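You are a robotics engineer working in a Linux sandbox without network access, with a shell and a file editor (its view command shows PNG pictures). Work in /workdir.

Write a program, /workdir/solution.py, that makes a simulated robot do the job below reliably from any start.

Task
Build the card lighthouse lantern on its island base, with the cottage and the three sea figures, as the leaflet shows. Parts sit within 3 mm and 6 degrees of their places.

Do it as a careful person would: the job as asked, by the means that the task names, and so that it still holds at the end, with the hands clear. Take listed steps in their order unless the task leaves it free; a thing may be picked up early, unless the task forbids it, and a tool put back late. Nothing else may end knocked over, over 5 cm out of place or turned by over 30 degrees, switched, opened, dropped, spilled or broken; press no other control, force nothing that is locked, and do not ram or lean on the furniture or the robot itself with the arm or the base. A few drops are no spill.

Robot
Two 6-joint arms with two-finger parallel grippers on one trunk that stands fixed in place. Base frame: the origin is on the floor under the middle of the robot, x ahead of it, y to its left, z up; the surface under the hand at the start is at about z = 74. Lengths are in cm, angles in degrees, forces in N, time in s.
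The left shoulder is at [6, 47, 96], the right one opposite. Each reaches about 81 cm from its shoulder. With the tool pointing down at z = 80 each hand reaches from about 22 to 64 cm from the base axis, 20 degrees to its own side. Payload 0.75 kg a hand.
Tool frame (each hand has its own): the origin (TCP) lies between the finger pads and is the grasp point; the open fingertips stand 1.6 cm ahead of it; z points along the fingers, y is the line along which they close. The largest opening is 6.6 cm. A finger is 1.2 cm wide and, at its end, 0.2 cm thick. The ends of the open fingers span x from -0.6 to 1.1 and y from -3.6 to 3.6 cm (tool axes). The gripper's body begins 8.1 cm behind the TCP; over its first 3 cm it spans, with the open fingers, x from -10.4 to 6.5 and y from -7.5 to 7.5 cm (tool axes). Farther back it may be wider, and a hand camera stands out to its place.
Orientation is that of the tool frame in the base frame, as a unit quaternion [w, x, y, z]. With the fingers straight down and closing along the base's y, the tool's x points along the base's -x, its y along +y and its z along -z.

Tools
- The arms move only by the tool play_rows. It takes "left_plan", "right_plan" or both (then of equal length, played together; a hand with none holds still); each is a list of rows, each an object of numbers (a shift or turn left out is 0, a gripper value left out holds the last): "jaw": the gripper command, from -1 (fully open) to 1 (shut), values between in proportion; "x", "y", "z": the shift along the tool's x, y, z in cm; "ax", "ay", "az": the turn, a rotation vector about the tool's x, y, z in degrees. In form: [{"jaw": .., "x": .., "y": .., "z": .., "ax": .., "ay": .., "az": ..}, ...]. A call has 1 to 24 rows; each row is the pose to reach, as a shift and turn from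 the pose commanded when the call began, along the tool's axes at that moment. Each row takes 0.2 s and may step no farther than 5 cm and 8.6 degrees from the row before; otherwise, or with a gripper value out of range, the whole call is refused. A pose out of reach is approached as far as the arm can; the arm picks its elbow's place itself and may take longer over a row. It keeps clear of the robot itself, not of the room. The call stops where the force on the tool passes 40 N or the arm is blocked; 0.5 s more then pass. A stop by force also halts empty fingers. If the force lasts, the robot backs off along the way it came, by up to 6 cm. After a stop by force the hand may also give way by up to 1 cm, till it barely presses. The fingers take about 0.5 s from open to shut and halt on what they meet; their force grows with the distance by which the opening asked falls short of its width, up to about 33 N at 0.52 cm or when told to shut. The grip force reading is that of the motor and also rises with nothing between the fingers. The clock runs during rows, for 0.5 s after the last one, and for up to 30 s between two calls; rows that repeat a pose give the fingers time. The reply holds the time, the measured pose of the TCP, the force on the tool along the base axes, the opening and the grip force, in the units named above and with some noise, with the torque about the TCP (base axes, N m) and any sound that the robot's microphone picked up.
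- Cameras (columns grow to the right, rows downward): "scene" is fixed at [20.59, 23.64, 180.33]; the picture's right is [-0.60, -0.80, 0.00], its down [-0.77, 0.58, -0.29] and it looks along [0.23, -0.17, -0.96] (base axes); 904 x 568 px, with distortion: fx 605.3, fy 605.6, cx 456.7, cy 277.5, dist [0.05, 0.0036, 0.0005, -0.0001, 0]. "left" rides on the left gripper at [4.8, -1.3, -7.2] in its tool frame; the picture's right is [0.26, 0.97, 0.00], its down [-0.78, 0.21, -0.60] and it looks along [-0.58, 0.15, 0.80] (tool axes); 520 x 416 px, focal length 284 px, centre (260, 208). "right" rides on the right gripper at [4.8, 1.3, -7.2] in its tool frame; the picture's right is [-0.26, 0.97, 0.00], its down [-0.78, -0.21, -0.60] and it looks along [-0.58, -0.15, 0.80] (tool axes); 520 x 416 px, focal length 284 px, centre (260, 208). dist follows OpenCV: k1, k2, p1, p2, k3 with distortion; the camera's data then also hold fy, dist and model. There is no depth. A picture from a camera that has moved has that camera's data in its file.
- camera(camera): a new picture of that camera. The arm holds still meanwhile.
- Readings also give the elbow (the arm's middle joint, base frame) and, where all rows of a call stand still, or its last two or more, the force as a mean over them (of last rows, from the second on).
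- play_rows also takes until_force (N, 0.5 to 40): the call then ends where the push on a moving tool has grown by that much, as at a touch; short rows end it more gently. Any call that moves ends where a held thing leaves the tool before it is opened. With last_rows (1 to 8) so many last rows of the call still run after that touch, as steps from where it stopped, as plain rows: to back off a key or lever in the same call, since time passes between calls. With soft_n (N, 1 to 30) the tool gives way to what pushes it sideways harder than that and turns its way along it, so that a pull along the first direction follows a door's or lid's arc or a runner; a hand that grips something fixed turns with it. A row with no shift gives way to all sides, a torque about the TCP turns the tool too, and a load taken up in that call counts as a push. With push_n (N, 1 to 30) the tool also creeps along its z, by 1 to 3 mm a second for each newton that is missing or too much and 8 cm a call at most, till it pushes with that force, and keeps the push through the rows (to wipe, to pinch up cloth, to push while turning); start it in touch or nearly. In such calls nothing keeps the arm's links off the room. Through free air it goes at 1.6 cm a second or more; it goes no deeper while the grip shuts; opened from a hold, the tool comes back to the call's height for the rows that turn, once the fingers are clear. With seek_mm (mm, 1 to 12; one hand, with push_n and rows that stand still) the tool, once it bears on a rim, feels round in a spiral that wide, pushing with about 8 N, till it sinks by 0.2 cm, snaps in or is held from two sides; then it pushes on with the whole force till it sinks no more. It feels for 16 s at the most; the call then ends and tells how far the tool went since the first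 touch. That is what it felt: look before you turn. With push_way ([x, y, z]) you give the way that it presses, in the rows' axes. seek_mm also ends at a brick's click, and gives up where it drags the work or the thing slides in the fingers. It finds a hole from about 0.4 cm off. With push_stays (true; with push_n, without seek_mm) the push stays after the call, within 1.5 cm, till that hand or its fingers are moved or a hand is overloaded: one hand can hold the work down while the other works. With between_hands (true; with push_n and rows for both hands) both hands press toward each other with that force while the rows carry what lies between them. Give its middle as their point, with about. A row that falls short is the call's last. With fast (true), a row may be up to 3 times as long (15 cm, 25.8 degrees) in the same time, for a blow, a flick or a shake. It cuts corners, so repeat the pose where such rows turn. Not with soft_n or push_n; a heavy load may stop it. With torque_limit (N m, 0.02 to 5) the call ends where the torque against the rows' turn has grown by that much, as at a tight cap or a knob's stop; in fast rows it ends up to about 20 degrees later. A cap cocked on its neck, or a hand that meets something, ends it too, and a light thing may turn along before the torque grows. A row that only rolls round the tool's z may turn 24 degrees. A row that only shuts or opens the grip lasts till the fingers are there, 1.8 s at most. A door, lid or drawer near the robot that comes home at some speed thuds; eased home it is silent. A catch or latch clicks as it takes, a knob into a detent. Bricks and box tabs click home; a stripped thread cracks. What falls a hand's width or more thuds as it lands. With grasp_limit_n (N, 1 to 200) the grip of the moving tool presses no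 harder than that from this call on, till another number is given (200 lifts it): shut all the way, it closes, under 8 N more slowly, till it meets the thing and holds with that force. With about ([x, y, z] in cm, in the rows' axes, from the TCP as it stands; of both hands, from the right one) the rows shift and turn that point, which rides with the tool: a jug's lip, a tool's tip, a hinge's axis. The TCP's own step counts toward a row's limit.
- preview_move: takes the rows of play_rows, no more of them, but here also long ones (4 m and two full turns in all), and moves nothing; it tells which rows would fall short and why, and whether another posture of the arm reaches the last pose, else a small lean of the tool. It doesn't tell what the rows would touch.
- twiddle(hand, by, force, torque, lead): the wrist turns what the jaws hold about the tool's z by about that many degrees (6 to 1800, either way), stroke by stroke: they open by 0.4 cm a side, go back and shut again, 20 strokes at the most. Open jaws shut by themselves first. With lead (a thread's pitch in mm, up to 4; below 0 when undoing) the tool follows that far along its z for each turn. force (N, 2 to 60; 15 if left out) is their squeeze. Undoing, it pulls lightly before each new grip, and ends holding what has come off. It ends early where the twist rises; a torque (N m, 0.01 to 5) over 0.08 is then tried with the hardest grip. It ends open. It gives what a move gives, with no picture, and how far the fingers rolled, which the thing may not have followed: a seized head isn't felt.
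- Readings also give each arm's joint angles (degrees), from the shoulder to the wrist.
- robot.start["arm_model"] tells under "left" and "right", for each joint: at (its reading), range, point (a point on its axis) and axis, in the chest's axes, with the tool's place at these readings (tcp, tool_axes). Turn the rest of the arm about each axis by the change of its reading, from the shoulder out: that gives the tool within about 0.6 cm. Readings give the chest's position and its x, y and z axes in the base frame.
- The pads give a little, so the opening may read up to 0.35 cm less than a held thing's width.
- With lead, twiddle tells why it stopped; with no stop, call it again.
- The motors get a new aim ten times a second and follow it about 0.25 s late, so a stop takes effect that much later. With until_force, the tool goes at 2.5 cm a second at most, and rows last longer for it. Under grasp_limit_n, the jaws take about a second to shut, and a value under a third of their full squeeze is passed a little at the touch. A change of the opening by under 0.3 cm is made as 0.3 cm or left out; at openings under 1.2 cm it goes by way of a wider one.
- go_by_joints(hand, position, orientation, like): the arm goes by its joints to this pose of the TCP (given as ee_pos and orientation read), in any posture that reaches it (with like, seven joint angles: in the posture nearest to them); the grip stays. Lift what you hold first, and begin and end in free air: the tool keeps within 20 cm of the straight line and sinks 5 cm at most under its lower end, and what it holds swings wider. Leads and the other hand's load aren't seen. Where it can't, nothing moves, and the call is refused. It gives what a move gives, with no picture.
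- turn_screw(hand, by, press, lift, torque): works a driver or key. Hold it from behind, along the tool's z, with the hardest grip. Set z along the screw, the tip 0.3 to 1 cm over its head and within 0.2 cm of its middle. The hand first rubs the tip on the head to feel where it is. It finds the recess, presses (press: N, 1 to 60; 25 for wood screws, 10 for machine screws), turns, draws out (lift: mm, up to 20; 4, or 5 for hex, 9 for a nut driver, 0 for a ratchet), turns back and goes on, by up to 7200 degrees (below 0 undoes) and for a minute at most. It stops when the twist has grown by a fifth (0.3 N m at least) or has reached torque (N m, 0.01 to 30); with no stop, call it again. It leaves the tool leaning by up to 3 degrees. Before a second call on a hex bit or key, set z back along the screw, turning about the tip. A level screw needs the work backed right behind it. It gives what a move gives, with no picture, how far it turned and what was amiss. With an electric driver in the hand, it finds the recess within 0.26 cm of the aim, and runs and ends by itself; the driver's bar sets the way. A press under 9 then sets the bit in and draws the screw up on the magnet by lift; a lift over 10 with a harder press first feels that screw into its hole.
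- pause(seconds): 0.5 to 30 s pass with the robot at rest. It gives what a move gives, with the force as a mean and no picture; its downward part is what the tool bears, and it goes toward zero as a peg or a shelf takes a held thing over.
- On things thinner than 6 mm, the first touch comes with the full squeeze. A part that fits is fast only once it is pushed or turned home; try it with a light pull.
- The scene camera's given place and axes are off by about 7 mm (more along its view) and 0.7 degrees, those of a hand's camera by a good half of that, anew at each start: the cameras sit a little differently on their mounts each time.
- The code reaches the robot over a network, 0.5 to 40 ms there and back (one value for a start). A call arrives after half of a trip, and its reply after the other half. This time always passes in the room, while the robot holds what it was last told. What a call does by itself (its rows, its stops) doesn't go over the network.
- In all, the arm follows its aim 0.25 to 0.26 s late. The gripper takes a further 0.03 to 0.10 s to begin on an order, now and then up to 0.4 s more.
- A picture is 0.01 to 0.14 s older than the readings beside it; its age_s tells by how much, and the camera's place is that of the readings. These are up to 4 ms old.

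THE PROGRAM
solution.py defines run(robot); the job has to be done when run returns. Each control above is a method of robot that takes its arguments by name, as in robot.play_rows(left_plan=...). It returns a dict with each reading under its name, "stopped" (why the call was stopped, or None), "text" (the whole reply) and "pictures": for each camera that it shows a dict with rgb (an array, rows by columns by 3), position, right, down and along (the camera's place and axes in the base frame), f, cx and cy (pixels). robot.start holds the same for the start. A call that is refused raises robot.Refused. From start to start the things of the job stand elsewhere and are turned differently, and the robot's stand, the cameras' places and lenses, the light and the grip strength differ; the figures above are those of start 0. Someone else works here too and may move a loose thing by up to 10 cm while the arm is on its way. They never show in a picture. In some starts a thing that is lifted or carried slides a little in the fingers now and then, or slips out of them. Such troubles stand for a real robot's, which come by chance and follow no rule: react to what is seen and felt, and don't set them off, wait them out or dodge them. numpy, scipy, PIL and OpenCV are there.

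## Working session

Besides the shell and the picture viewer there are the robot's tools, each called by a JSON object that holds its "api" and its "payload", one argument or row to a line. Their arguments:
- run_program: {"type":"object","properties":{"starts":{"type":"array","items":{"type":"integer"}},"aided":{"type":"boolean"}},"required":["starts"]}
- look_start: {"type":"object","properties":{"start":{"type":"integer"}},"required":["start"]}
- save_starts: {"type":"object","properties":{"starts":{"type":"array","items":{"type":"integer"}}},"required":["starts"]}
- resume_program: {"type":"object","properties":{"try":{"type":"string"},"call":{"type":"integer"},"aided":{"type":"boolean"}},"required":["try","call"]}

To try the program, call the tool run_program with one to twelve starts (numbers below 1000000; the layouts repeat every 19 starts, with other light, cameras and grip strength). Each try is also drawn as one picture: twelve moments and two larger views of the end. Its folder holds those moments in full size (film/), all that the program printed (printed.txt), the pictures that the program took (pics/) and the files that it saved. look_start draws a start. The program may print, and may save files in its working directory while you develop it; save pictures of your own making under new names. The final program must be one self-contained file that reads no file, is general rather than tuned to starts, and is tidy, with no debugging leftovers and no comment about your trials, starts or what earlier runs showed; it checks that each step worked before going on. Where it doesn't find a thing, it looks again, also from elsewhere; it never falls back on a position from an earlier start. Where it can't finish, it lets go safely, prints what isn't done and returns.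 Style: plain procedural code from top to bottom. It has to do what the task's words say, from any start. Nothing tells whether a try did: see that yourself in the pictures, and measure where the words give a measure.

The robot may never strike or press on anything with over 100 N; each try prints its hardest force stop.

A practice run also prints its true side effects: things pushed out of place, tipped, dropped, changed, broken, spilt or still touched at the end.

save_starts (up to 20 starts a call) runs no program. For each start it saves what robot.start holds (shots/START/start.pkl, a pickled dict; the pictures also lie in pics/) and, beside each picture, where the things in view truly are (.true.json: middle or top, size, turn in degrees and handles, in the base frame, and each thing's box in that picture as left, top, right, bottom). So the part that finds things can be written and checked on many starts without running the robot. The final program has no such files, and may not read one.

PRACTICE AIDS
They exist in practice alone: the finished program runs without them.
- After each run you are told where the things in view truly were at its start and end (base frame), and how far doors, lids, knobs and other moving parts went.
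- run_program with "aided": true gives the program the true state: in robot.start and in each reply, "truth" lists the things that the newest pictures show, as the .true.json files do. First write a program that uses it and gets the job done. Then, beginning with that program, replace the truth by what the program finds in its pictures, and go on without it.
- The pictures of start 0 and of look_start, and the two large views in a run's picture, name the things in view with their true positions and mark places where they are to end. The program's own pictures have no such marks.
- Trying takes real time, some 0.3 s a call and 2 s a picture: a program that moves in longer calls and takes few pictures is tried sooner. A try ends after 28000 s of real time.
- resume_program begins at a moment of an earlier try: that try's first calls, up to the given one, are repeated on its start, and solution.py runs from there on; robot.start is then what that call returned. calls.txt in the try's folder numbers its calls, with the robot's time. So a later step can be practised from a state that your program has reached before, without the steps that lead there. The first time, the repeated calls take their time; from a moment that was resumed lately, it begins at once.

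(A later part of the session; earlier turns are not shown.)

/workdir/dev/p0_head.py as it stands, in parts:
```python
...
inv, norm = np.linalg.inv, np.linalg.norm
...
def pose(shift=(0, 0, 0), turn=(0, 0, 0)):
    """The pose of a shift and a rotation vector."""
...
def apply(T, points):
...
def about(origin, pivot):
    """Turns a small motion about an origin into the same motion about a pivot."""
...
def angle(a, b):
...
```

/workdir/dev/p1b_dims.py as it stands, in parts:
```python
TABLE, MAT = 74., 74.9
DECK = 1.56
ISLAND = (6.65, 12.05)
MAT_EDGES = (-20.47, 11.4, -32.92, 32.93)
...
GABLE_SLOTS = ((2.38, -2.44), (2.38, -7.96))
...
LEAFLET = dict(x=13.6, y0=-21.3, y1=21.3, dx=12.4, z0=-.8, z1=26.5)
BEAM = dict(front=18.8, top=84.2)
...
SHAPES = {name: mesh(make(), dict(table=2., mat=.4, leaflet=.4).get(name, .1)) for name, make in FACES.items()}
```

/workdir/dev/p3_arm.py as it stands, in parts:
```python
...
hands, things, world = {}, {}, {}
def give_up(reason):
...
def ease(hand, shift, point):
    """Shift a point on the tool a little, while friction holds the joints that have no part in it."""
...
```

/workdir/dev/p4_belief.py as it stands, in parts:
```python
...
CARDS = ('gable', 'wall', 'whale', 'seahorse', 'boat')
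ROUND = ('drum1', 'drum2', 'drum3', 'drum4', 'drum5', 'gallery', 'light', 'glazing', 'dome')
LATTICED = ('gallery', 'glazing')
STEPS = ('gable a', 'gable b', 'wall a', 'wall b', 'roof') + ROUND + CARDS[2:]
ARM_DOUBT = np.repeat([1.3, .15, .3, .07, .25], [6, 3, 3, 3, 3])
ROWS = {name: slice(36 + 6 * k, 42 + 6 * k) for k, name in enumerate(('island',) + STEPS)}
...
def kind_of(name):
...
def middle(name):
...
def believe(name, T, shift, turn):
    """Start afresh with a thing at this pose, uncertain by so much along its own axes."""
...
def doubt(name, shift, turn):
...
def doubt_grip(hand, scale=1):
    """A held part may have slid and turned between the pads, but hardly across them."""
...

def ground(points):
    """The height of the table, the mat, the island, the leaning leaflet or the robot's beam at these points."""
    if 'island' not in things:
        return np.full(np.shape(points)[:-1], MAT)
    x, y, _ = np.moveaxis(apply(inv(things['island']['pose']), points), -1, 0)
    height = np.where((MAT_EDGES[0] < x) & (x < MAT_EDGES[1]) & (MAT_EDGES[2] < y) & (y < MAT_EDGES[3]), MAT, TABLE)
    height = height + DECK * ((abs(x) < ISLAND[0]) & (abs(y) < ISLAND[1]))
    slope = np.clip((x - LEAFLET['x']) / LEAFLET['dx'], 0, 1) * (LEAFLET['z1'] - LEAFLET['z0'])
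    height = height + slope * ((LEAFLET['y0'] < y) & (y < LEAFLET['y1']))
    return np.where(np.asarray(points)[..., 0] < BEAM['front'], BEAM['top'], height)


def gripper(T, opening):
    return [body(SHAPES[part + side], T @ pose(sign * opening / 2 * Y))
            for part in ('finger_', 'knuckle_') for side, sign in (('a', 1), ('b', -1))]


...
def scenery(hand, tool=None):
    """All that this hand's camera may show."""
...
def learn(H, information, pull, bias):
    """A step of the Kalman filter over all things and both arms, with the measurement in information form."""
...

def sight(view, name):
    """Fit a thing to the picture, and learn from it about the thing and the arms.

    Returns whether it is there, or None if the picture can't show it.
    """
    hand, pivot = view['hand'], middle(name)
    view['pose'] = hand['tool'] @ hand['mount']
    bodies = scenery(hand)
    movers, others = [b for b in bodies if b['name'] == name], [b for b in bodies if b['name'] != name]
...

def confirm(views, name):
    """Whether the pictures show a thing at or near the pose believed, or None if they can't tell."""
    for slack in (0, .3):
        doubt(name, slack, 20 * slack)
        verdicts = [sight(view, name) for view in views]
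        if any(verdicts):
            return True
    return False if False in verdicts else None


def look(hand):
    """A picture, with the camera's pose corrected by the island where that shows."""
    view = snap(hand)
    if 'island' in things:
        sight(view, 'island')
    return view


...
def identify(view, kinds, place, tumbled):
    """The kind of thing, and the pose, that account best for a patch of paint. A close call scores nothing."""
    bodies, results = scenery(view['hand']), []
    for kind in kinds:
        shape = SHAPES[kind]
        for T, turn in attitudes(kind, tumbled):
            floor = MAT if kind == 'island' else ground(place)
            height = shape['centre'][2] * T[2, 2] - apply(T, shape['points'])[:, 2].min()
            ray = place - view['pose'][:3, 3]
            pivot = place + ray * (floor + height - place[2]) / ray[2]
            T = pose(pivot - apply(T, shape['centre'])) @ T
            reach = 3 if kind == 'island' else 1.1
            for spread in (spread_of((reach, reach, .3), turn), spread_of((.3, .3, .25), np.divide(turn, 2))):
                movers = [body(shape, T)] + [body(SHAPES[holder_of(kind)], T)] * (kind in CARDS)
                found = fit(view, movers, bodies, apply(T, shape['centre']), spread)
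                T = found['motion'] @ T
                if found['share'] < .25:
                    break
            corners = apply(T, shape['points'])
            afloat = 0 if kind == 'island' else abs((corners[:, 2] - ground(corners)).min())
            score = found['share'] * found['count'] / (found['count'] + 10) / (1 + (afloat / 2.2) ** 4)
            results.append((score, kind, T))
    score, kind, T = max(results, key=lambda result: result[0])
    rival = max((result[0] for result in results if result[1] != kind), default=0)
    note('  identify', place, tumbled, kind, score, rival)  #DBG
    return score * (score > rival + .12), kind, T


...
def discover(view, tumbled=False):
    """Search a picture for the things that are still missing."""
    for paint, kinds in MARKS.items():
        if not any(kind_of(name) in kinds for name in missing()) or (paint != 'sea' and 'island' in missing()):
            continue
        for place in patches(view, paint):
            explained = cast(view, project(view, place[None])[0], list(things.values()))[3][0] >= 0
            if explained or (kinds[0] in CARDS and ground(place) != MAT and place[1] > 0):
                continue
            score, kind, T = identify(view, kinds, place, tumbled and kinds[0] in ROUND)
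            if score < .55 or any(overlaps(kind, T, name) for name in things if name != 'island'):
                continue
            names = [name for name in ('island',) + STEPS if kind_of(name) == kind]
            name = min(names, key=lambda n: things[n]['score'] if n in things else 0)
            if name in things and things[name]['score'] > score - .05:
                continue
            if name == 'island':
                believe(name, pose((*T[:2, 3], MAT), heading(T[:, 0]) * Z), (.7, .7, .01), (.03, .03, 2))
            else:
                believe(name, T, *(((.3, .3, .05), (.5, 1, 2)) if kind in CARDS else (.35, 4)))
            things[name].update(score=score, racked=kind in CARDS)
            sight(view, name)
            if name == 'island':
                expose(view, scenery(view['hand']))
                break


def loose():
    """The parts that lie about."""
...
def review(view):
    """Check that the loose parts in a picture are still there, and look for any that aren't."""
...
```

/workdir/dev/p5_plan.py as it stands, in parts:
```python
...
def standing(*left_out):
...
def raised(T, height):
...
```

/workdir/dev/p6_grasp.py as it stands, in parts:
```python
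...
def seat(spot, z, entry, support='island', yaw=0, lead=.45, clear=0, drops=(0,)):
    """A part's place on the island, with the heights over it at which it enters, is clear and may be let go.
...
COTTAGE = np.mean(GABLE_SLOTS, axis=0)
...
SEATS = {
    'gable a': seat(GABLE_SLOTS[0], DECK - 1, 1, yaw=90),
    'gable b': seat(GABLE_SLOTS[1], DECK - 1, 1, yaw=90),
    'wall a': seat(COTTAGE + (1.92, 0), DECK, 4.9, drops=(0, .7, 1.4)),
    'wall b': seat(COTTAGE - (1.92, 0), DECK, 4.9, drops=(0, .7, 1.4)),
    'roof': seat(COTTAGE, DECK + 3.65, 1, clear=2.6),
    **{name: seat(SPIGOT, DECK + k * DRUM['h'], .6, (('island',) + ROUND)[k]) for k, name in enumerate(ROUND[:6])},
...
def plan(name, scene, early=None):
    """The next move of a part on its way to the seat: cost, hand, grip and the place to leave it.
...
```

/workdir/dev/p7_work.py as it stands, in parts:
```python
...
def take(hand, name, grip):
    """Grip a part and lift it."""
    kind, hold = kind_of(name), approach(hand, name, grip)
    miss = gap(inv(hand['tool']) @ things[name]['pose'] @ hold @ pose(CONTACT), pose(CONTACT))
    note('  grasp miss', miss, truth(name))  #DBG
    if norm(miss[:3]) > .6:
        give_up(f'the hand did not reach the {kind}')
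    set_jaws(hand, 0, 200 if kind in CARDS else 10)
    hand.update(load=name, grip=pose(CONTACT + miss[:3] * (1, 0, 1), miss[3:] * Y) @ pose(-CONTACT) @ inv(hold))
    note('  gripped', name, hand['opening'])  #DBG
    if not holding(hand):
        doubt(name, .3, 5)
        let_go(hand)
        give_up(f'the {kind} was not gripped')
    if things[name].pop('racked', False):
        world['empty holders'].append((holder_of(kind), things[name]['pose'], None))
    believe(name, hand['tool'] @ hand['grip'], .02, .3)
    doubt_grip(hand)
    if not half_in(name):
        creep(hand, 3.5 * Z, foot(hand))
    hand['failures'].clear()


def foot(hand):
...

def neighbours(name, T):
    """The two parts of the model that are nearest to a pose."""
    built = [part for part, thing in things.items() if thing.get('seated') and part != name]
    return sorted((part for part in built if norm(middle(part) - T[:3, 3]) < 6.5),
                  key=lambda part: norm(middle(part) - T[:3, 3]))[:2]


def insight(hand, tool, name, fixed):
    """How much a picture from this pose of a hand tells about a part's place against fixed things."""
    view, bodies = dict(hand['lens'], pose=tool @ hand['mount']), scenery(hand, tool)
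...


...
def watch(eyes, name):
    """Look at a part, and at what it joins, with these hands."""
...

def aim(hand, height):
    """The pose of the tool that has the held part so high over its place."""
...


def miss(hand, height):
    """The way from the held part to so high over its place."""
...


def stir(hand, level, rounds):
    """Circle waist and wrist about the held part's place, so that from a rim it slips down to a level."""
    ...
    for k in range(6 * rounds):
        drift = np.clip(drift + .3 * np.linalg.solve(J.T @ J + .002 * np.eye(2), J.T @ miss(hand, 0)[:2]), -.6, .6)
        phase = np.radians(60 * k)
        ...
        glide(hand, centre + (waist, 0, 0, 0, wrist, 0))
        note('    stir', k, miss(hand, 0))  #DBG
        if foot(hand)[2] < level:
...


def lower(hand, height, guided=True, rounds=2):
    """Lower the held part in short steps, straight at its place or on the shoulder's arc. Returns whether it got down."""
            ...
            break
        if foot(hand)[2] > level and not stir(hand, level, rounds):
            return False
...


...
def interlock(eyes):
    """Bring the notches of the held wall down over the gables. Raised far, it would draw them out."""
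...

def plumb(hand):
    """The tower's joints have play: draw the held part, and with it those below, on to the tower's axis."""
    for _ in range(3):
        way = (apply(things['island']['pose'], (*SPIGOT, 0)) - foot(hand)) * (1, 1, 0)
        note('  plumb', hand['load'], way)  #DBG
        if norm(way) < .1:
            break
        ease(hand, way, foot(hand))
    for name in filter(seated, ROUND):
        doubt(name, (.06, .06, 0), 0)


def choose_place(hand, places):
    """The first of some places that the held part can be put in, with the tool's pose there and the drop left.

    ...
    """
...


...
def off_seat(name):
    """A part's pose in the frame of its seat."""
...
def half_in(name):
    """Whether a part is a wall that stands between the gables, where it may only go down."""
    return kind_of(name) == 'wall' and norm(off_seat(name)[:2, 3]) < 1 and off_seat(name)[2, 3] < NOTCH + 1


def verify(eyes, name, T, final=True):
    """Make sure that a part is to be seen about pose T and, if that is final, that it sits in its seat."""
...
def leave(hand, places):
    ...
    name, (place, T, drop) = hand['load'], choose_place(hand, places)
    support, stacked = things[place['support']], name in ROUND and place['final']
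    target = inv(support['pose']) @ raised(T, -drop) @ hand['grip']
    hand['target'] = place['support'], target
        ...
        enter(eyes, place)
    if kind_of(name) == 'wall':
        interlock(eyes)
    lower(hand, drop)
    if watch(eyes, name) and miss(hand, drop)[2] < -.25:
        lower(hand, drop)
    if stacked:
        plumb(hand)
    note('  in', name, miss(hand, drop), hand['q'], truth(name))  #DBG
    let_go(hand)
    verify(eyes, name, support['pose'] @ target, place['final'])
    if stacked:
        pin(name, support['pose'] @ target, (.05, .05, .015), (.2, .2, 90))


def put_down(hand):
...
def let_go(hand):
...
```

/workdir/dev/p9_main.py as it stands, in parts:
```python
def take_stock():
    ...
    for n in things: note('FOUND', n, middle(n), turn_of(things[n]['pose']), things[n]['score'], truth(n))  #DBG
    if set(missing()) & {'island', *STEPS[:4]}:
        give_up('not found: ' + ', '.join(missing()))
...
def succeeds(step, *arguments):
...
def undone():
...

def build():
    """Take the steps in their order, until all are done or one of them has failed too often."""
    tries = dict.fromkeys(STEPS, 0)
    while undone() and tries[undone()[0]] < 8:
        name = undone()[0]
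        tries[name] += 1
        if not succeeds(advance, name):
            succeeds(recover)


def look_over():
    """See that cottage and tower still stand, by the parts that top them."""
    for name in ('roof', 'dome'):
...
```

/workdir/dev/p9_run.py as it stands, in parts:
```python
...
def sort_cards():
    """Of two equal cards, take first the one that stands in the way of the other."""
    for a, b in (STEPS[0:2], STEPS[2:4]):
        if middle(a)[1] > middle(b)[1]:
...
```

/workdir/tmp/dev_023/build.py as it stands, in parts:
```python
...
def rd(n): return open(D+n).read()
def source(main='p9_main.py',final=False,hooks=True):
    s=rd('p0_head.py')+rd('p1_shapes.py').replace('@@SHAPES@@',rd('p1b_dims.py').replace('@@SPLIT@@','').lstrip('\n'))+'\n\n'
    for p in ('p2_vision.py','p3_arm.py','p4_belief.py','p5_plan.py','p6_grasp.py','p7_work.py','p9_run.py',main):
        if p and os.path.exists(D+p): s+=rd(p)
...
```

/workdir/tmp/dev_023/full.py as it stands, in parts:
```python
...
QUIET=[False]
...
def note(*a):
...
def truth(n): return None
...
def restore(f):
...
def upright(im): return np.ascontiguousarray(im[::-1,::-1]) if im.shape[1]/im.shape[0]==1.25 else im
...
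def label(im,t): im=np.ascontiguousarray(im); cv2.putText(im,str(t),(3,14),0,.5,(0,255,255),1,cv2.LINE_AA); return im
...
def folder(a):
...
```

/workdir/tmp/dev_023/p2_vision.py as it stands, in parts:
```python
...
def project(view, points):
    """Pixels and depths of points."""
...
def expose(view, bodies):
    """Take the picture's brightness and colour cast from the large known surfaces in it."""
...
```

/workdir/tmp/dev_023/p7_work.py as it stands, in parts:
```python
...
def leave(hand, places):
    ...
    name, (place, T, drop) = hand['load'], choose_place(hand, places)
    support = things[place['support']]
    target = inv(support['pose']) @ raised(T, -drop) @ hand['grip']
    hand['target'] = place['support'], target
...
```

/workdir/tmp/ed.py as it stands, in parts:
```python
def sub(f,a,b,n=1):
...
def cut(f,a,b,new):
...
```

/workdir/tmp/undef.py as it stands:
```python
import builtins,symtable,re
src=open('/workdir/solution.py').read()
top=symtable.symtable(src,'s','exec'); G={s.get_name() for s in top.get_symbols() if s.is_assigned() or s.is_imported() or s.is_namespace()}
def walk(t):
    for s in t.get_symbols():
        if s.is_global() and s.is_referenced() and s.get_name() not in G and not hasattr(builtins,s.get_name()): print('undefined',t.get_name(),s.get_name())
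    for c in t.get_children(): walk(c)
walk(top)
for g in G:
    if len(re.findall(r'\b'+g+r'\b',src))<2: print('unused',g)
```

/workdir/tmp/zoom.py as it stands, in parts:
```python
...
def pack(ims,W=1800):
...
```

View /workdir/tmp/a.png

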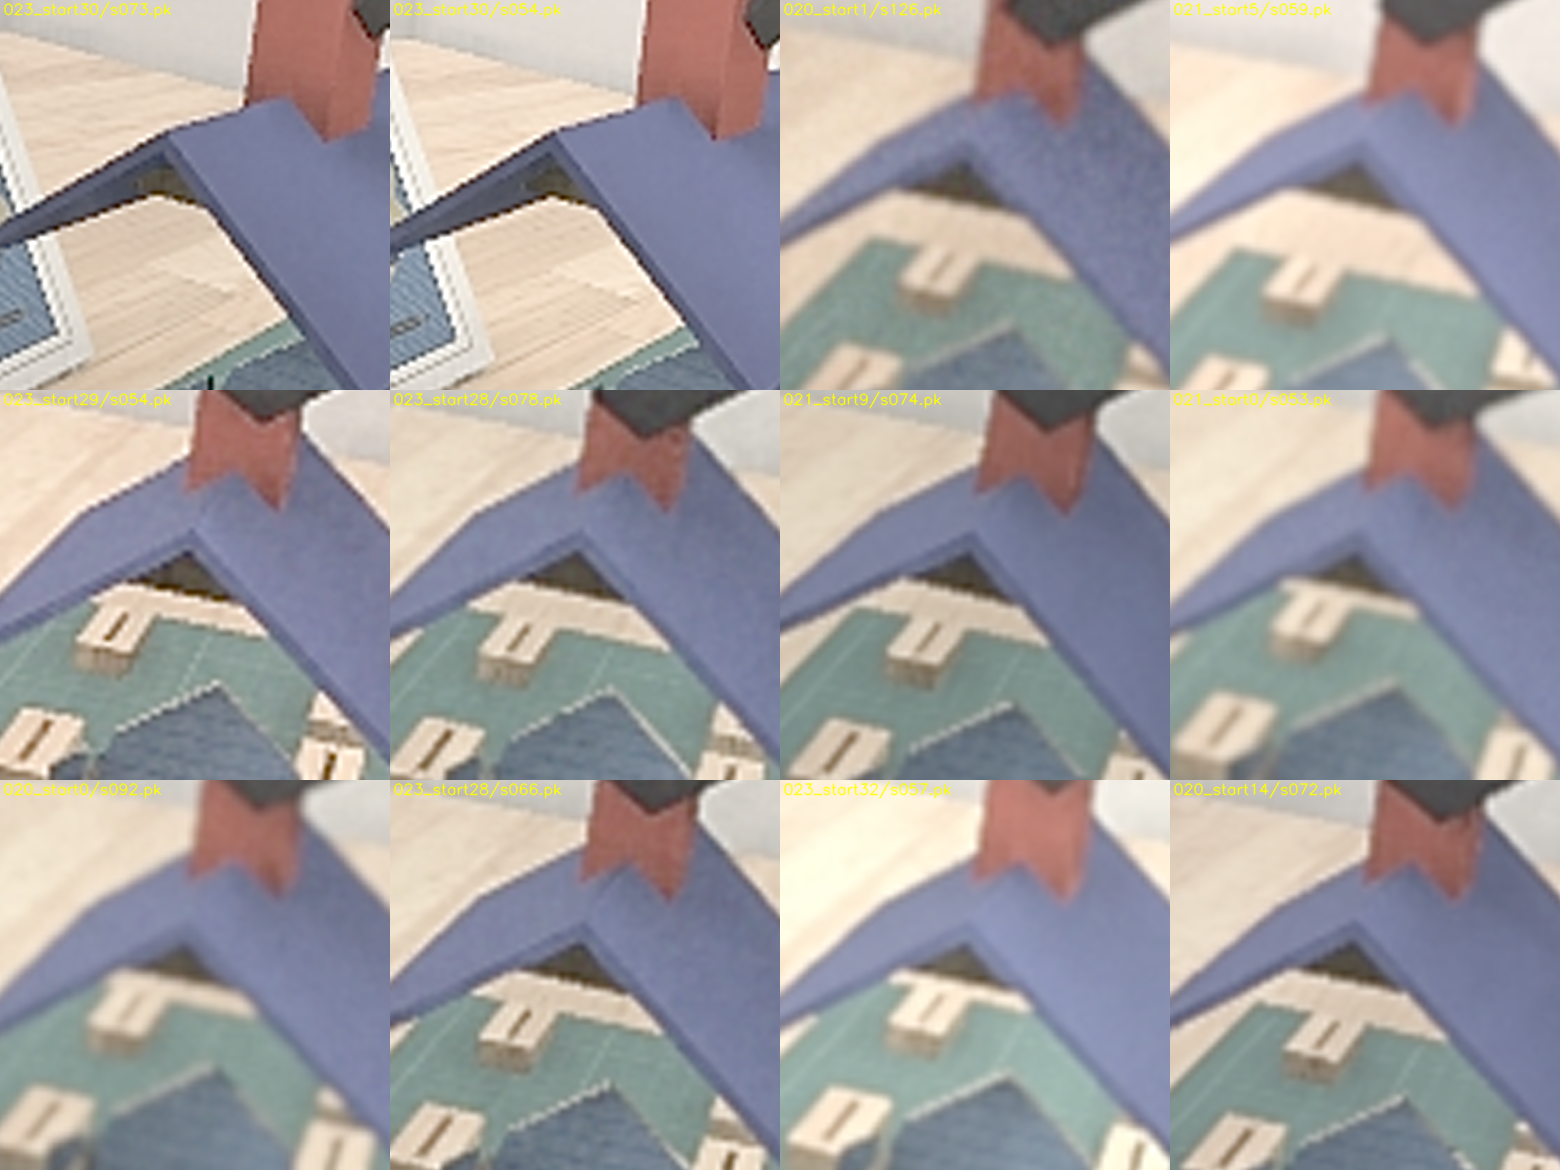

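```bash
cd /workdir; export OMP_NUM_THREADS=1; cat > tmp/d4.py <<'E'
import sys; sys.path.insert(0,'/workdir/dev')
from full import *
QUIET[0]=True
ims=[]
for f in('023_start30/s073','023_start30/s054','023_start28/s078','023_start29/s054'):
    v=restore('/workdir/runs/'+f+'.pk'); sight(v,'island'); doubt('roof',.2,2); sight(v,'roof'); sight(v,'roof')
    T=things['roof']['pose']; e=apply(inv(T),v['pose'][:3,3]); sg=np.sign(e[1])
    P=apply(T,(0,sg*3.2,1.8)); cc,z=project(v,P); r=2.*v['f']/z; W=780; s=W/2/r
    im=np.clip((v['image'][:,:,::-1]/255)**.5*255,0,255).astype('u1')
    M=np.array([[s,0,W/2-s*cc[0]],[0,s,W/2-s*cc[1]]]); out=cv2.warpAffine(im,M,(W,W),flags=cv2.INTER_CUBIC)
    def line(a,b,col):
        p=[tuple(int(x) for x in M@[*project(v,apply(T,q))[0],1]) for q in(a,b)]; cv2.line(out,*p,col,1)
    for y,col in((3.0,(0,255,0)),(2.55,(0,0,255)),(3.5,(255,255,0))):
        zz=2.55-1.1; w=1.1*3.26/2.55
        line((-w,sg*y,zz),(w,sg*y,zz),col); line((-w,sg*y,zz),(0,sg*y,2.55),col); line((w,sg*y,zz),(0,sg*y,2.55),col)
    line((0,sg*4.14,2.55),(3.26,sg*4.14,0),(255,255,255)); line((0,sg*4.14,2.55),(-3.26,sg*4.14,0),(255,255,255))
    ims.append(label(out[::-1,::-1],f))
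cv2.imwrite('/workdir/tmp/a.png',pack(ims,1600))
E
python tmp/d4.py
```

```text
(no output)
```

View /workdir/tmp/a.png

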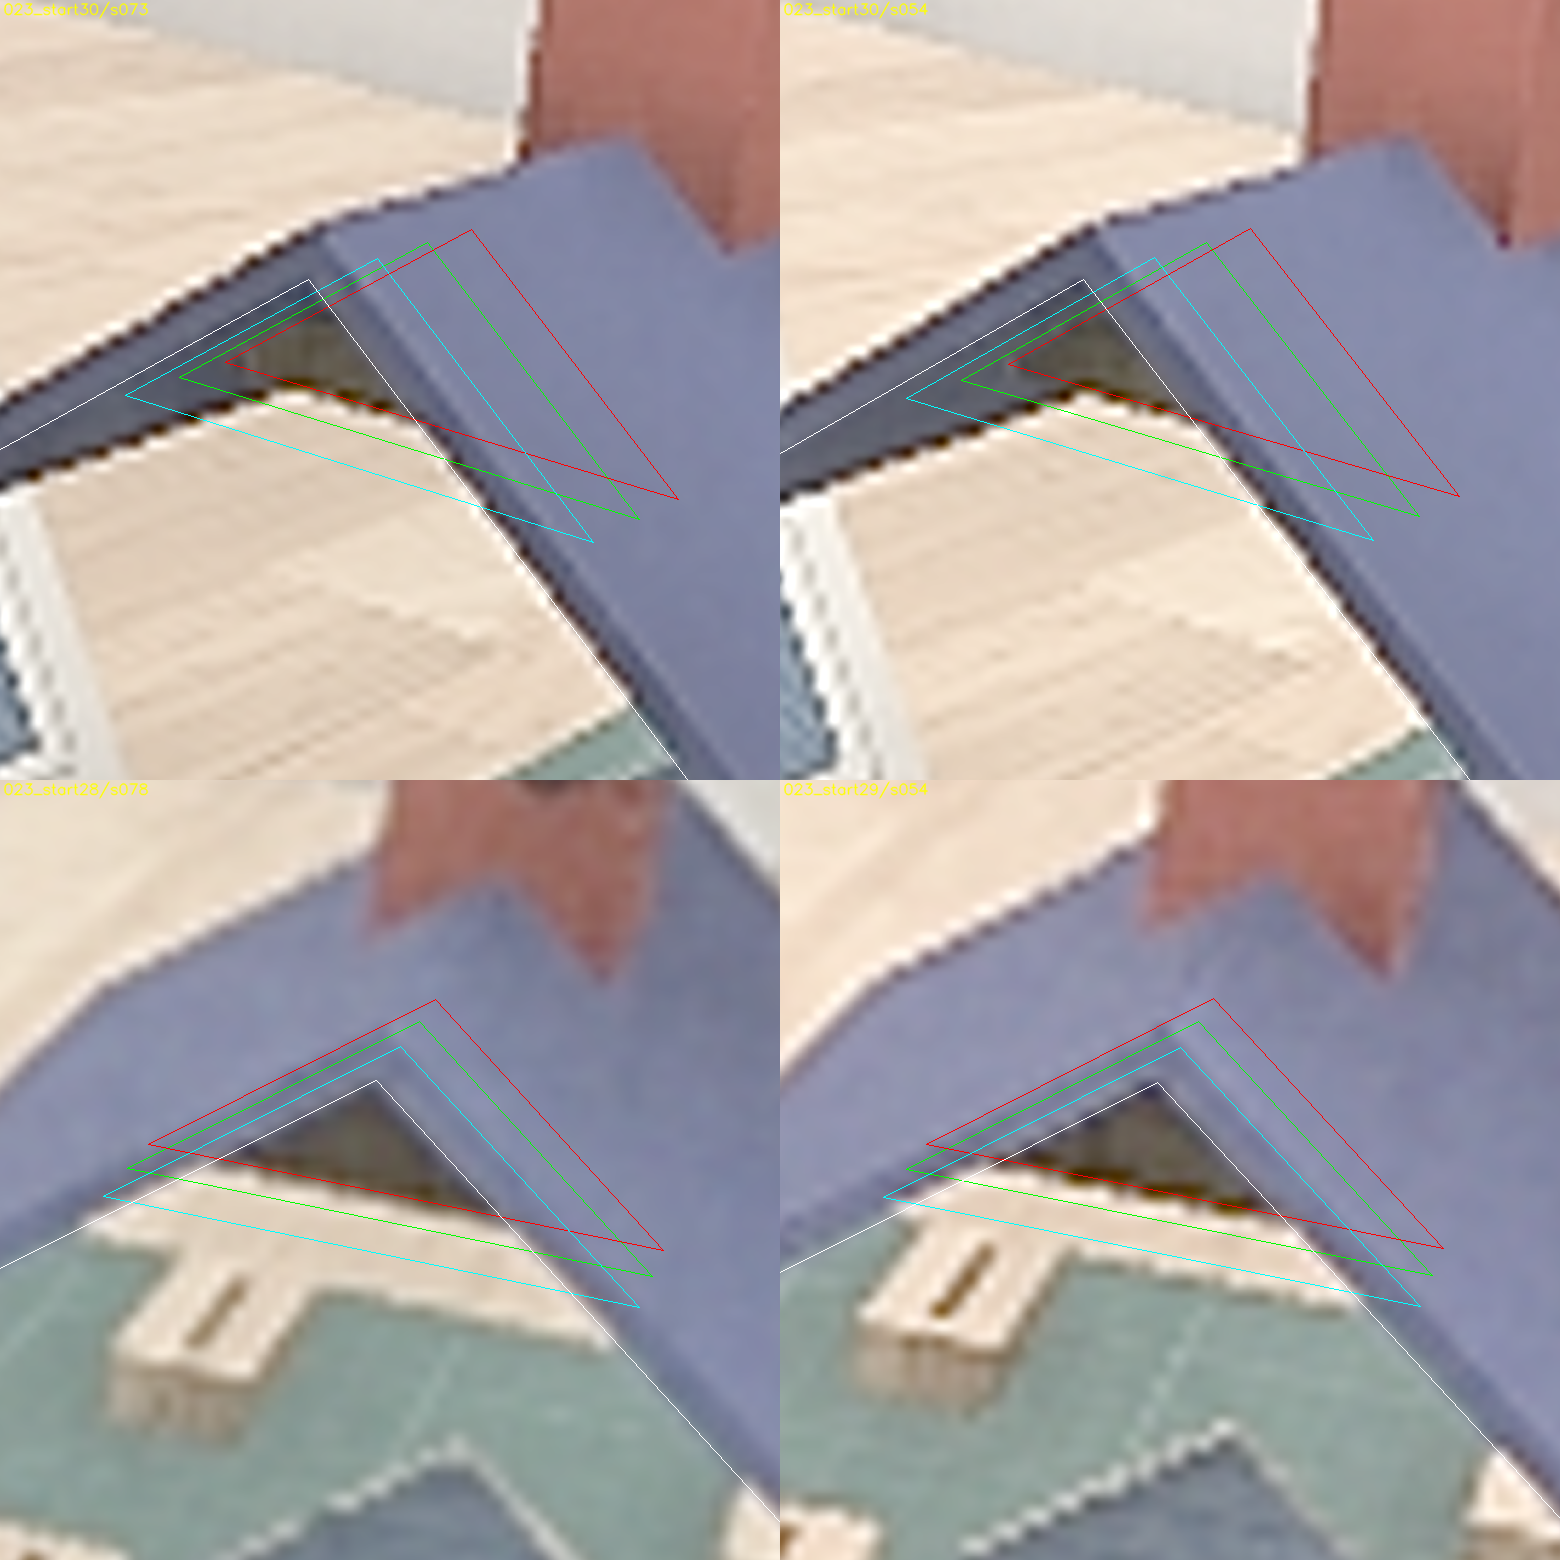

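```bash
cd /workdir; export OMP_NUM_THREADS=1; cat > tmp/d5.py <<'E'
import sys; sys.path.insert(0,'/workdir/dev')
from full import *
QUIET[0]=True
for d in sorted(glob.glob('/workdir/runs/02[36]_start*')):
    L=open(d+'/log.txt').read().split('\n')
    k=next((i for i,l in enumerate(L) if 'PLAN roof' in l and 'True' in l),None)
    if k is None: continue
    k2=max(i for i,l in enumerate(L[:k]) if 'left wall b' in l)
    pics=[int(l.split()[2]) for l in L[:k2] if ' PIC ' in l][-2:]
    out=[]
    for n in pics:
        v=restore(f'{d}/s{n:03d}.pk'); sight(v,'island')
        old=[apply(inv(things['island']['pose'])@things[g]['pose'],(0,0,7))[1]-GABLE_SLOTS[i][1] for i,g in enumerate(STEPS[:2])]
        for g in STEPS[:2]:
            believe(g,things[g]['pose'],(.03,.04,.02),(.3,2,.5))
        r=[sight(v,g) for g in STEPS[:2]]
        new=[apply(inv(things['island']['pose'])@things[g]['pose'],(0,0,7))[1]-GABLE_SLOTS[i][1] for i,g in enumerate(STEPS[:2])]
        sd=[np.sqrt(world['spread'][ROWS[g],ROWS[g]][4,4])*.12 for g in STEPS[:2]]
        out.append(f"{v['hand']['side'][0]} {np.array(new)} sd {np.array(sd)} {[int(bool(x)) for x in r]}")
    dips=[l.split('roof')[1][:20] for l in L[k:] if 'dipped roof' in l][:2]
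    print(d[-11:],np.array(old),'|',' | '.join(out),dips)
E
python tmp/d5.py
```

```text
023_start21 [-0.04  0.  ] | r [0.23 0.26] sd [0.05 0.04] [1, 1] | l [0.22 0.  ] sd [0.05 0.24] [1, 0] [' [0.05 0.01 -0.00]']
023_start23 [-0.01  0.02] | r [-0.01  0.03] sd [0.24 0.04] [0, 1] | r [0.01 0.  ] sd [0.04 0.04] [1, 1] [' [0.02 0.13 -0.03]']
023_start24 [-0.02  0.02] | r [-0.02 -0.01] sd [0.05 0.04] [1, 1] | l [0.  0.1] sd [0.05 0.06] [1, 1] [' [-0.08 -0.04 -0.85]', ' [0.15 0.05 -0.05]']
023_start25 [ 0.02 -0.01] | r [ 0.02 -0.01] sd [0.24 0.24] [0, 0] | l [ 0.02 -0.01] sd [0.24 0.24] [0, 0] [' [-0.01 0.18 0.07]']
023_start28 [-0.03 -0.04] | r [-0.03 -0.03] sd [0.05 0.04] [1, 1] | l [-0.01  0.04] sd [0.05 0.06] [1, 1] [' [-0.14 -0.13 -0.93]', ' [0.01 0.41 -0.58]']
023_start29 [-0.04 -0.03] | r [-0.19 -0.16] sd [0.05 0.04] [1, 1] | l [-0.04 -0.09] sd [0.24 0.06] [0, 1] [' [-0.10 -0.03 -0.79]', ' [-0.10 0.50 -0.53]']
023_start30 [-0.01 -0.02] | r [0.3  0.28] sd [0.05 0.04] [1, 1] | l [-0.01 -0.02] sd [0.24 0.24] [0, 0] [' [-0.04 -0.08 -0.67]', ' [-0.15 -0.20 -0.53]']
023_start31 [-0.01 -0.04] | r [-0.12 -0.06] sd [0.05 0.04] [1, 1] | l [-0.09  0.02] sd [0.05 0.07] [1, 1] [' [0.04 0.05 -0.00]']
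023_start32 [-0.05 -0.03] | r [0.31 0.31] sd [0.05 0.04] [1, 1] | l [ 0.29 -0.03] sd [0.05 0.24] [1, 0] [' [-0.07 -0.02 -0.10]']
023_start37 [0.01 0.02] | r [0.05 0.03] sd [0.05 0.04] [1, 1] | l [-0.04  0.02] sd [0.06 0.24] [1, 0] [' [-0.16 -0.21 -1.05]', ' [0.22 0.05 -0.19]']
026_start25 [-0.02  0.05] | r [0.15 0.18] sd [0.04 0.04] [1, 1] | l [-0.02  0.05] sd [0.24 0.24] [0, 0] [' [-0.05 -0.06 -0.49]', ' [-0.05 -0.07 -0.37]']
026_start32 [ 0.02 -0.01] | r [0.31 0.24] sd [0.05 0.04] [1, 1] | l [0.28 0.28] sd [0.06 0.05] [1, 1] [' [-0.02 -0.06 -0.46]']
```

```bash
cd /workdir/dev; cp -r ../dev ../tmp/dev_026; PYTHONPATH=../tmp python - <<'E'
from ed import *
cut('p4_belief.py','def ground(points):','def gripper(','''def floor(points):
    """The height of the table, the mat or the island at these points."""
    if 'island' not in things:
        return np.full(np.shape(points)[:-1], MAT)
    x, y, _ = np.moveaxis(apply(inv(things['island']['pose']), points), -1, 0)
    on_mat = (MAT_EDGES[0] < x) & (x < MAT_EDGES[1]) & (MAT_EDGES[2] < y) & (y < MAT_EDGES[3])
    return np.where(on_mat, MAT, TABLE) + DECK * ((abs(x) < ISLAND[0]) & (abs(y) < ISLAND[1]))


def ground(points):
    """The height that a hand has to keep above: that of the floor, the leaning leaflet or the robot's beam."""
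    height = np.where(np.asarray(points)[..., 0] < BEAM['front'], BEAM['top'], floor(points))
    if 'island' not in things:
        return height
    x, y, _ = np.moveaxis(apply(inv(things['island']['pose']), points), -1, 0)
    slope = np.clip((x - LEAFLET['x']) / LEAFLET['dx'], 0, 1) * (LEAFLET['z1'] - LEAFLET['z0'])
    return height + slope * ((LEAFLET['y0'] < y) & (y < LEAFLET['y1']))


def afloat(kind, T):
    """How far a thing at this pose is above the nearest of the floors that may lie under its middle."""
    floors = floor(apply(T, SHAPES[kind]['centre']) + np.r_[np.eye(3), -np.eye(3)] / 2)
    return min(apply(T, SHAPES[kind]['points'])[:, 2].min() - floors, key=abs)


''')
cut('p4_belief.py','def confirm(views','def look(','''def confirm(views, name):
    """Whether the pictures show a thing at or near the pose believed, or None if they can't tell."""
    verdicts = [sight(view, name) for view in views]
    if False in verdicts and True not in verdicts:
        doubt(name, .3, 6)
        verdicts = [sight(view, name) for view in views]
    return True if True in verdicts else False if False in verdicts else None


''')
sub('p4_belief.py',"""            floor = MAT if kind == 'island' else ground(place)
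            height = shape['centre'][2] * T[2, 2] - apply(T, shape['points'])[:, 2].min()
            ray = place - view['pose'][:3, 3]
            pivot = place + ray * (floor + height - place[2]) / ray[2]
""","""            height = floor(place) + shape['centre'][2] * T[2, 2] - apply(T, shape['points'])[:, 2].min()
            ray = place - view['pose'][:3, 3]
            pivot = place + ray * (height - place[2]) / ray[2]
""")
sub('p4_belief.py',"""            corners = apply(T, shape['points'])
            afloat = 0 if kind == 'island' else abs((corners[:, 2] - ground(corners)).min())
            score = found['share'] * found['count'] / (found['count'] + 10) / (1 + (afloat / 2.2) ** 4)
""","""            score = found['share'] * found['count'] / (found['count'] + 10) / (1 + (afloat(kind, T) / 2.2) ** 4)
""")
sub('p4_belief.py',"""            things[name].update(score=score, racked=kind in CARDS)
            sight(view, name)
            if name == 'island':
                expose(view, scenery(view['hand']))
                break
""","""            things[name].update(score=score, racked=kind in CARDS)
            sight(view, name)
            if name == 'island':
                expose(view, scenery(view['hand']))
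                break
            if kind not in CARDS:
                settle(name)
""")
sub('p4_belief.py',"""def sight(view, name):""",'''def settle(name):
    """Learn that a loose part rests on the floor."""
    T, H = things[name]['pose'], np.zeros((6, len(world['spread'])))
    H[:, ROWS[name]] = about(T[:3, 3], middle(name)) @ np.kron(np.eye(2), T[:3, :3])
    information = np.diag([0, 0, .12 ** -2, 0, 0, 0])
    learn(H, information, -afloat(kind_of(name), T) * information[2], np.zeros((6, 6)))


def sight(view, name):''')
sub('p6_grasp.py',"'roof': seat(COTTAGE, DECK + 3.65, 1, clear=2.6)","'roof': seat(COTTAGE, DECK + 3.65, 1.15, clear=2.6)")
cut('p7_work.py','def neighbours(','def insight(','''def neighbours(name, T):
    """The two gables or parts of the tower that are nearest to a pose."""
    distances = {part: norm(middle(part) - T[:3, 3]) for part in filter(seated, GABLES + ROUND) if part != name}
    return sorted((part for part in distances if distances[part] < 6.5), key=distances.get)[:2]


''')
sub('p4_belief.py',"""STEPS = ('gable a', 'gable b', 'wall a', 'wall b', 'roof') + ROUND + CARDS[2:]""","""GABLES, WALLS = ('gable a', 'gable b'), ('wall a', 'wall b')
STEPS = GABLES + WALLS + ('roof',) + ROUND + CARDS[2:]""")
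cut('p7_work.py','def aim(','def miss(','''def shake_gables():
    """Whatever touches the gables may tip them within the play of their slots."""
    for name in filter(seated, GABLES):
        doubt(name, 0, (0, 1.5, 0))


def aim(hand, height):
    """The pose of the tool that has the held part so high over its place.

    The ribs under the roof have to pass between the gables' tips before they can draw them upright.
    """
    support, place = hand['target']
    if hand['load'] == 'roof' and height > .5:
        place = pose(sum(apply(off_seat(name), 7 * Z)[0] for name in filter(seated, GABLES)) / 2 * Y) @ place
    return raised(things[support]['pose'] @ place @ inv(hand['grip']), height)


''')
sub('p7_work.py',"def stir(hand, level, rounds):","def stir(hand, height, level, rounds):")
sub('p7_work.py',"J.T @ miss(hand, 0)[:2]), -.6, .6)","J.T @ miss(hand, height)[:2]), -.6, .6)")
sub('p7_work.py',"note('    stir', k, miss(hand, 0))","note('    stir', k, miss(hand, height))")
sub('p7_work.py',"not stir(hand, level, rounds)","not stir(hand, height, level, rounds)")
sub('p7_work.py',"""        doubt_grip(hand)
    give_up(f"the {kind_of(hand['load'])} does not go in")""","""        doubt_grip(hand)
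        shake_gables()
    give_up(f"the {kind_of(hand['load'])} does not go in")""")
cut('p7_work.py','def plumb(','def choose_place(','''def plumb(hand):
    """The joints have play: draw the held part, and with it those below, straight over its place on the island."""
    for _ in range(3):
        way = ((things['island']['pose'] @ SEATS[hand['load']]['pose'])[:3, 3] - foot(hand)) * (1, 1, 0)
        note('  plumb', hand['load'], way)  #DBG
        if norm(way) < .1:
            break
        ease(hand, way, foot(hand))
    for name in filter(seated, ROUND):
        doubt(name, (.06, .06, 0), 0)


''')
sub('p7_work.py',"""    lower(hand, drop)
    if watch(eyes, name) and miss(hand, drop)[2] < -.25:
        lower(hand, drop)
    if stacked:
        plumb(hand)
    note('  in', name, miss(hand, drop), hand['q'], truth(name))  #DBG
    let_go(hand)
    verify(eyes, name, support['pose'] @ target, place['final'])
    if stacked:
""","""    lower(hand, drop)
    shake_gables()
    if watch(eyes, name) and miss(hand, drop)[2] < -.25:
        lower(hand, drop)
    if place['final'] and kind_of(name) not in CARDS:
        plumb(hand)
    note('  in', name, miss(hand, drop), hand['q'], truth(name))  #DBG
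    let_go(hand)
    shake_gables()
    verify(eyes, name, support['pose'] @ target, place['final'])
    if place['final'] and name in ROUND:
""")
sub('p7_work.py',"""    support, stacked = things[place['support']], name in ROUND and place['final']
""","""    support = things[place['support']]
""")
sub('p7_work.py','''def shake_gables():
    """Whatever touches the gables may tip them within the play of their slots."""
    for name in filter(seated, GABLES):
        doubt(name, 0, (0, 1.5, 0))
''','''def doubt_gables(name):
    """A wall or the roof may have tipped the gables within the play of their slots."""
    if name in WALLS + ('roof',):
        for gable in filter(seated, GABLES):
            doubt(gable, 0, (0, 1.3, 0))
''')
sub('p7_work.py',"        shake_gables()\n    give_up","        doubt_gables(hand['load'])\n    give_up")
sub('p7_work.py',"shake_gables()","doubt_gables(name)",5)
sub('p7_work.py',"""    if kind_of(name) == 'wall':
        interlock(eyes)""","""    if name in WALLS:
        interlock(eyes)""")
sub('p7_work.py',"return kind_of(name) == 'wall' and norm(off_seat","return name in WALLS and norm(off_seat")
sub('p9_run.py',"for a, b in (STEPS[0:2], STEPS[2:4]):","for a, b in (GABLES, WALLS):")
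sub('p9_main.py',"{'island', *STEPS[:4]}","{'island', *GABLES, *WALLS}")
cut('p9_main.py','def build():','def look_over(','''def build():
    """Take the steps in their order, until all are done or one has failed too often. A vain search counts fourfold."""
    tries = dict.fromkeys(STEPS, 0)
    while undone() and tries[undone()[0]] < 9:
        name = undone()[0]
        lost = name not in things
        if not succeeds(advance, name):
            succeeds(recover)
        tries[name] += 4 if lost and name not in things else 1


''')
E
cd ..; python dev/build.py; python tmp/undef.py; grep -n "ground(" dev/p*.py | cut -c1-150
cat > tmp/d6.py <<'E'
import sys; sys.path.insert(0,'/workdir/dev')
from full import *
v=restore(folder('26_25')+'/s009.pk'); sight(v,'island'); review(v); print(middle('drum2'))
v=restore(folder('26_32')+'/s136.pk'); sight(v,'island'); discover(v,True); print(middle('light'),things['light']['pose'])
t=time.time(); c,h,g,p=plan('light',standing('light')); print(time.time()-t,c,h['side'],angle(-Z,g[:3,2]),p['final'],p['pose'])
things['light']['pose']=p['pose']
t=time.time(); c,h,g,p=plan('light',standing('light')); print(time.time()-t,c,h['side'],angle(-Z,g[:3,2]),p['final'],p['pose'])
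restore(folder('26_32')+'/s059.pk')
for g in GABLES:
    things[g]['pose']=things[g]['pose']@pose(turn=2*Y); print(apply(inv(things['island']['pose'])@things[g]['pose'],7*Z)[1]-GABLE_SLOTS[GABLES.index(g)][1], apply(off_seat(g),7*Z))
E
OMP_NUM_THREADS=1 python tmp/d6.py
```

```text
unused _os
dev/p4_belief.py:56:def ground(points):
dev/p4_belief.py:308:            if explained or (kinds[0] in CARDS and ground(place) != MAT and place[1] > 0):
dev/p5_plan.py:62:    room = min(3, (own[:, 2] - ground(own) - pieces['margins']).min()) if grounded else 3
  sight left island 0.99 138 [-0.04 -0.11 0.02 0.08 0.04 -0.06] sd [0.18 0.11 0.18 0.33 0.33 0.30]
  sight left drum1 0.94 146 [-0.00 0.03 0.05 0.09 -0.24 0.82] sd [0.09 0.13 0.16 0.78 0.64 3.10]
  sight left drum4 0.95 230 [0.01 -0.02 0.03 0.15 0.09 0.12] sd [0.07 0.04 0.09 0.46 0.49 2.07]
  sight left light 0.97 135 [0.01 0.00 -0.02 0.01 -0.55 0.24] sd [0.03 0.03 0.05 0.65 0.74 3.27]
  identify [64.25 17.75 76.70] False drum2 0.90 0.52
  sight left drum2 0.95 171 [-0.00 -0.00 -0.00 -0.06 0.08 0.36] sd [0.38 0.39 0.36 4.00 4.00 4.00]
  identify [57.75 36.50 76.70] False drum4 0.12 0.09
  identify [68.00 19.25 76.70] False drum2 0.00 0.00
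[67.52 16.57 75.6 ]
  sight left island 1.00 88 [0.02 -0.01 -0.01 -0.00 -0.06 -0.00] sd [0.13 0.09 0.12 0.25 0.25 0.25]
  identify [65.25 25.25 76.70] True light 0.80 0
  sight left light 0.94 49 [0.09 0.04 -0.12 -0.07 1.67 0.13] sd [0.35 0.37 0.37 4.00 4.00 4.00]
[67.33 26.19 75.1 ] [[ 0.05 -0.13  0.99 65.8 ]
 [ 0.02  0.99  0.13 25.98]
 [-1.    0.01  0.05 75.02]
 [ 0.    0.    0.    1.  ]]
7.236116647720337 5.513273618176484 left 115.00000000000003 False [[ 0.   -0.71  0.71 37.56]
 [ 0.    0.71  0.71 13.18]
 [-1.    0.    0.   76.1 ]
 [ 0.    0.    0.    1.  ]]
0.5361807346343994 1.4952204129041664 left 40.0 True [[-0.54 -0.84 -0.   54.87]
 [ 0.84 -0.54 -0.    4.44]
 [ 0.   -0.    1.   90.4 ]
 [ 0.    0.    0.    1.  ]]
-0.21123604326294254 [-0.21 -0.09  6.99]
-0.24908628062035465 [-0.25 -0.05  6.99]
```

```bash
cd /workdir; python dev/build.py; python tmp/undef.py; grep -n -E "def (floor|afloat|settle|doubt_gables|plumb)|doubt_gables\(" dev/p*.py | cut -c1-100; python tmp/lay.py | cut -c1-260
```

```text
unused _os
dev/p4_belief.py:47:def floor(points):
dev/p4_belief.py:66:def afloat(kind, T):
dev/p4_belief.py:169:def settle(name):
dev/p7_work.py:151:def doubt_gables(name):
dev/p7_work.py:244:        doubt_gables(hand['load'])
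dev/p7_work.py:264:def plumb(hand):
dev/p7_work.py:349:    doubt_gables(name)
dev/p7_work.py:356:    doubt_gables(name)
0 sh [ 6. 47. 96.] [  6. -47.  96.] gab [(60.5, -25.5, 78.5), (60.5, -16.0, 78.5)]
    d1(60,20) d2(42,33) d3(66,31,T11) d4(33,16) d5(64,43) dome(47,21) gal(30,31,T15) glz(36,43) li(59,36) roof(39,-4,y32)
1 sh [ 6. 47. 96.] [  6. -47.  96.] gab [(60.5, -30.5, 78.5), (60.5, -21.0, 78.5)]
    d1(65,27,T15) d2(36,36) d3(64,40) d4(46,17) d5(52,18) dome(30,9,T5) gal(39,25) glz(52,37) li(60,16) roof(35,-9,y98)
2 sh [ 6. 47. 96.] [  6. -47.  96.] gab [(60.5, -30.5, 78.5), (60.5, -21.0, 78.5)]
    d1(60,18) d2(46,27) d3(37,12) d4(51,40) d5(75,27) dome(34,20) gal(37,30) glz(61,38) li(54,17) roof(32,-1,y164)
3 sh [ 6. 47. 96.] [  6. -47.  96.] gab [(60.5, -30.5, 78.5), (60.5, -21.0, 78.5)]
    d1(60,15) d2(39,6) d3(58,28) d4(70,35) d5(44,19) dome(45,32,T24) gal(35,27) glz(74,26) li(30,-12,T25) roof(38,-4,y-90)
4 sh [ 6. 47. 96.] [  6. -47.  96.] gab [(55.5, -35.5, 78.5), (55.5, -26.0, 78.5)]
    d1(54,11) d2(53,34) d3(65,18) d4(41,36) d5(34,0) dome(44,11) gal(28,16) glz(53,21) li(37,29) roof(32,-15,y-3)
5 sh [ 6. 47. 96.] [  6. -47.  96.] gab [(60.5, -30.5, 78.5), (60.5, -21.0, 78.5)]
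    d1(48,33,T11) d2(40,15) d3(62,31) d4(30,12,T15) d5(52,14) dome(40,5) gal(32,25) glz(73,29) li(34,39) roof(34,-4,y46)
6 sh [ 6. 47. 96.] [  6. -47.  96.] gab [(55.5, -35.5, 78.5), (55.5, -26.0, 78.5)]
    d1(55,13) d2(68,17) d3(28,16) d4(49,32) d5(29,3) dome(29,-7) gal(36,33) glz(37,20) li(48,26) roof(30,-18,T2,y90)
7 sh [ 6. 47. 96.] [  6. -47.  96.] gab [(60.5, -30.5, 78.5), (60.5, -21.0, 78.5)]
    d1(57,22) d2(44,27) d3(73,26) d4(42,17) d5(39,37) dome(31,11,T36) gal(34,26) glz(56,42) li(48,34) roof(36,-3,y61)
8 sh [ 6. 47. 96.] [  6. -47.  96.] gab [(60.5, -25.5, 78.5), (60.5, -16.0, 78.5)]
    d1(60,23) d2(52,25) d3(48,44) d4(41,1) d5(44,22) dome(57,43) gal(34,43) glz(52,36) li(29,-10) roof(31,13,T8,y98)
9 sh [ 6. 47. 96.] [  6. -47.  96.] gab [(60.5, -30.5, 78.5), (60.5, -21.0, 78.5)]
    d1(60,28) d2(38,36) d3(71,28) d4(34,12) d5(36,3) dome(49,36) gal(32,26,T24) glz(59,41) li(63,-8) roof(34,-9,y43)
10 sh [ 6. 47. 96.] [  6. -47.  96.] gab [(60.5, -30.5, 78.5), (60.5, -21.0, 78.5)]
    d1(48,39) d2(42,28) d3(64,38) d4(55,27) d5(76,25) dome(39,9) gal(32,30,T19) glz(58,15) li(30,9) roof(35,-1,y-141)
11 sh [ 6. 47. 96.] [  6. -47.  96.] gab [(55.5, -25.5, 78.5), (55.5, -16.0, 78.5)]
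    d1(49,26) d2(31,31) d3(60,33,T19) d4(32,22) d5(29,11) dome(40,42) gal(31,41) glz(50,38,T16) li(57,10) roof(30,-9,y14)
12 sh [ 6. 47. 96.] [  6. -47.  96.] gab [(60.5, -40.5, 78.5), (60.5, -31.0, 78.5)]
    d1(46,18) d2(33,8) d3(48,7) d4(43,33) d5(34,28) dome(31,-4,T26) gal(55,27) glz(67,18) li(63,-24) roof(41,-14,y-90)
13 sh [ 6. 47. 96.] [  6. -47.  96.] gab [(60.5, -30.5, 78.5), (60.5, -21.0, 78.5)]
    d1(60,18) d2(47,36) d3(51,16) d4(31,13,T18) d5(65,37) dome(52,24) gal(32,29,T23) glz(40,27) li(67,26,T90) roof(38,3,y-23)
14 sh [ 6. 47. 96.] [  6. -47.  96.] gab [(60.5, -30.5, 78.5), (60.5, -21.0, 78.5)]
    d1(60,16) d2(54,40) d3(42,37) d4(40,7) d5(72,30) dome(43,20) gal(32,37) glz(53,25) li(53,16) roof(36,-10,y-120)
15 sh [ 6. 47. 96.] [  6. -47.  96.] gab [(60.5, -30.5, 78.5), (60.5, -21.0, 78.5)]
    d1(60,18) d2(57,38) d3(52,29) d4(33,17) d5(52,18) dome(44,18) gal(39,25) glz(49,38) li(30,-15) roof(36,0,y-126)
16 sh [ 6. 47. 96.] [  6. -47.  96.] gab [(60.5, -30.5, 78.5), (60.5, -21.0, 78.5)]
    d1(42,39) d2(69,34) d3(61,18) d4(41,18) d5(52,18) dome(31,10,T24) gal(35,28) glz(46,25) li(35,16) roof(37,-0,y83)
17 sh [ 6. 47. 96.] [  6. -47.  96.] gab [(60.5, -30.5, 78.5), (60.5, -21.0, 78.5)]
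    d1(60,18) d2(32,10) d3(44,18) d4(36,18) d5(61,30) dome(51,33,T5) gal(36,31,T24) glz(40,39) li(34,-15) roof(33,-3,T8,y-90)
18 sh [ 6. 47. 96.] [  6. -47.  96.] gab [(55.5, -30.5, 78.5), (55.5, -21.0, 78.5)]
    d1(55,18) d2(31,38) d3(60,34) d4(28,22) d5(40,27) dome(31,-0) gal(51,40) glz(47,27) li(54,27) roof(33,-12,y-55)
{'name': 'widest tower drum', 'centre': [54.8, 18.0, 76.5], 'size': [6.0, 6.0, 3.2], 'yaw': -90.0, 'tilt': 0, 'foot_top_z': [74.9, 78.1], 'box': [194, 171, 240, 219]}
```

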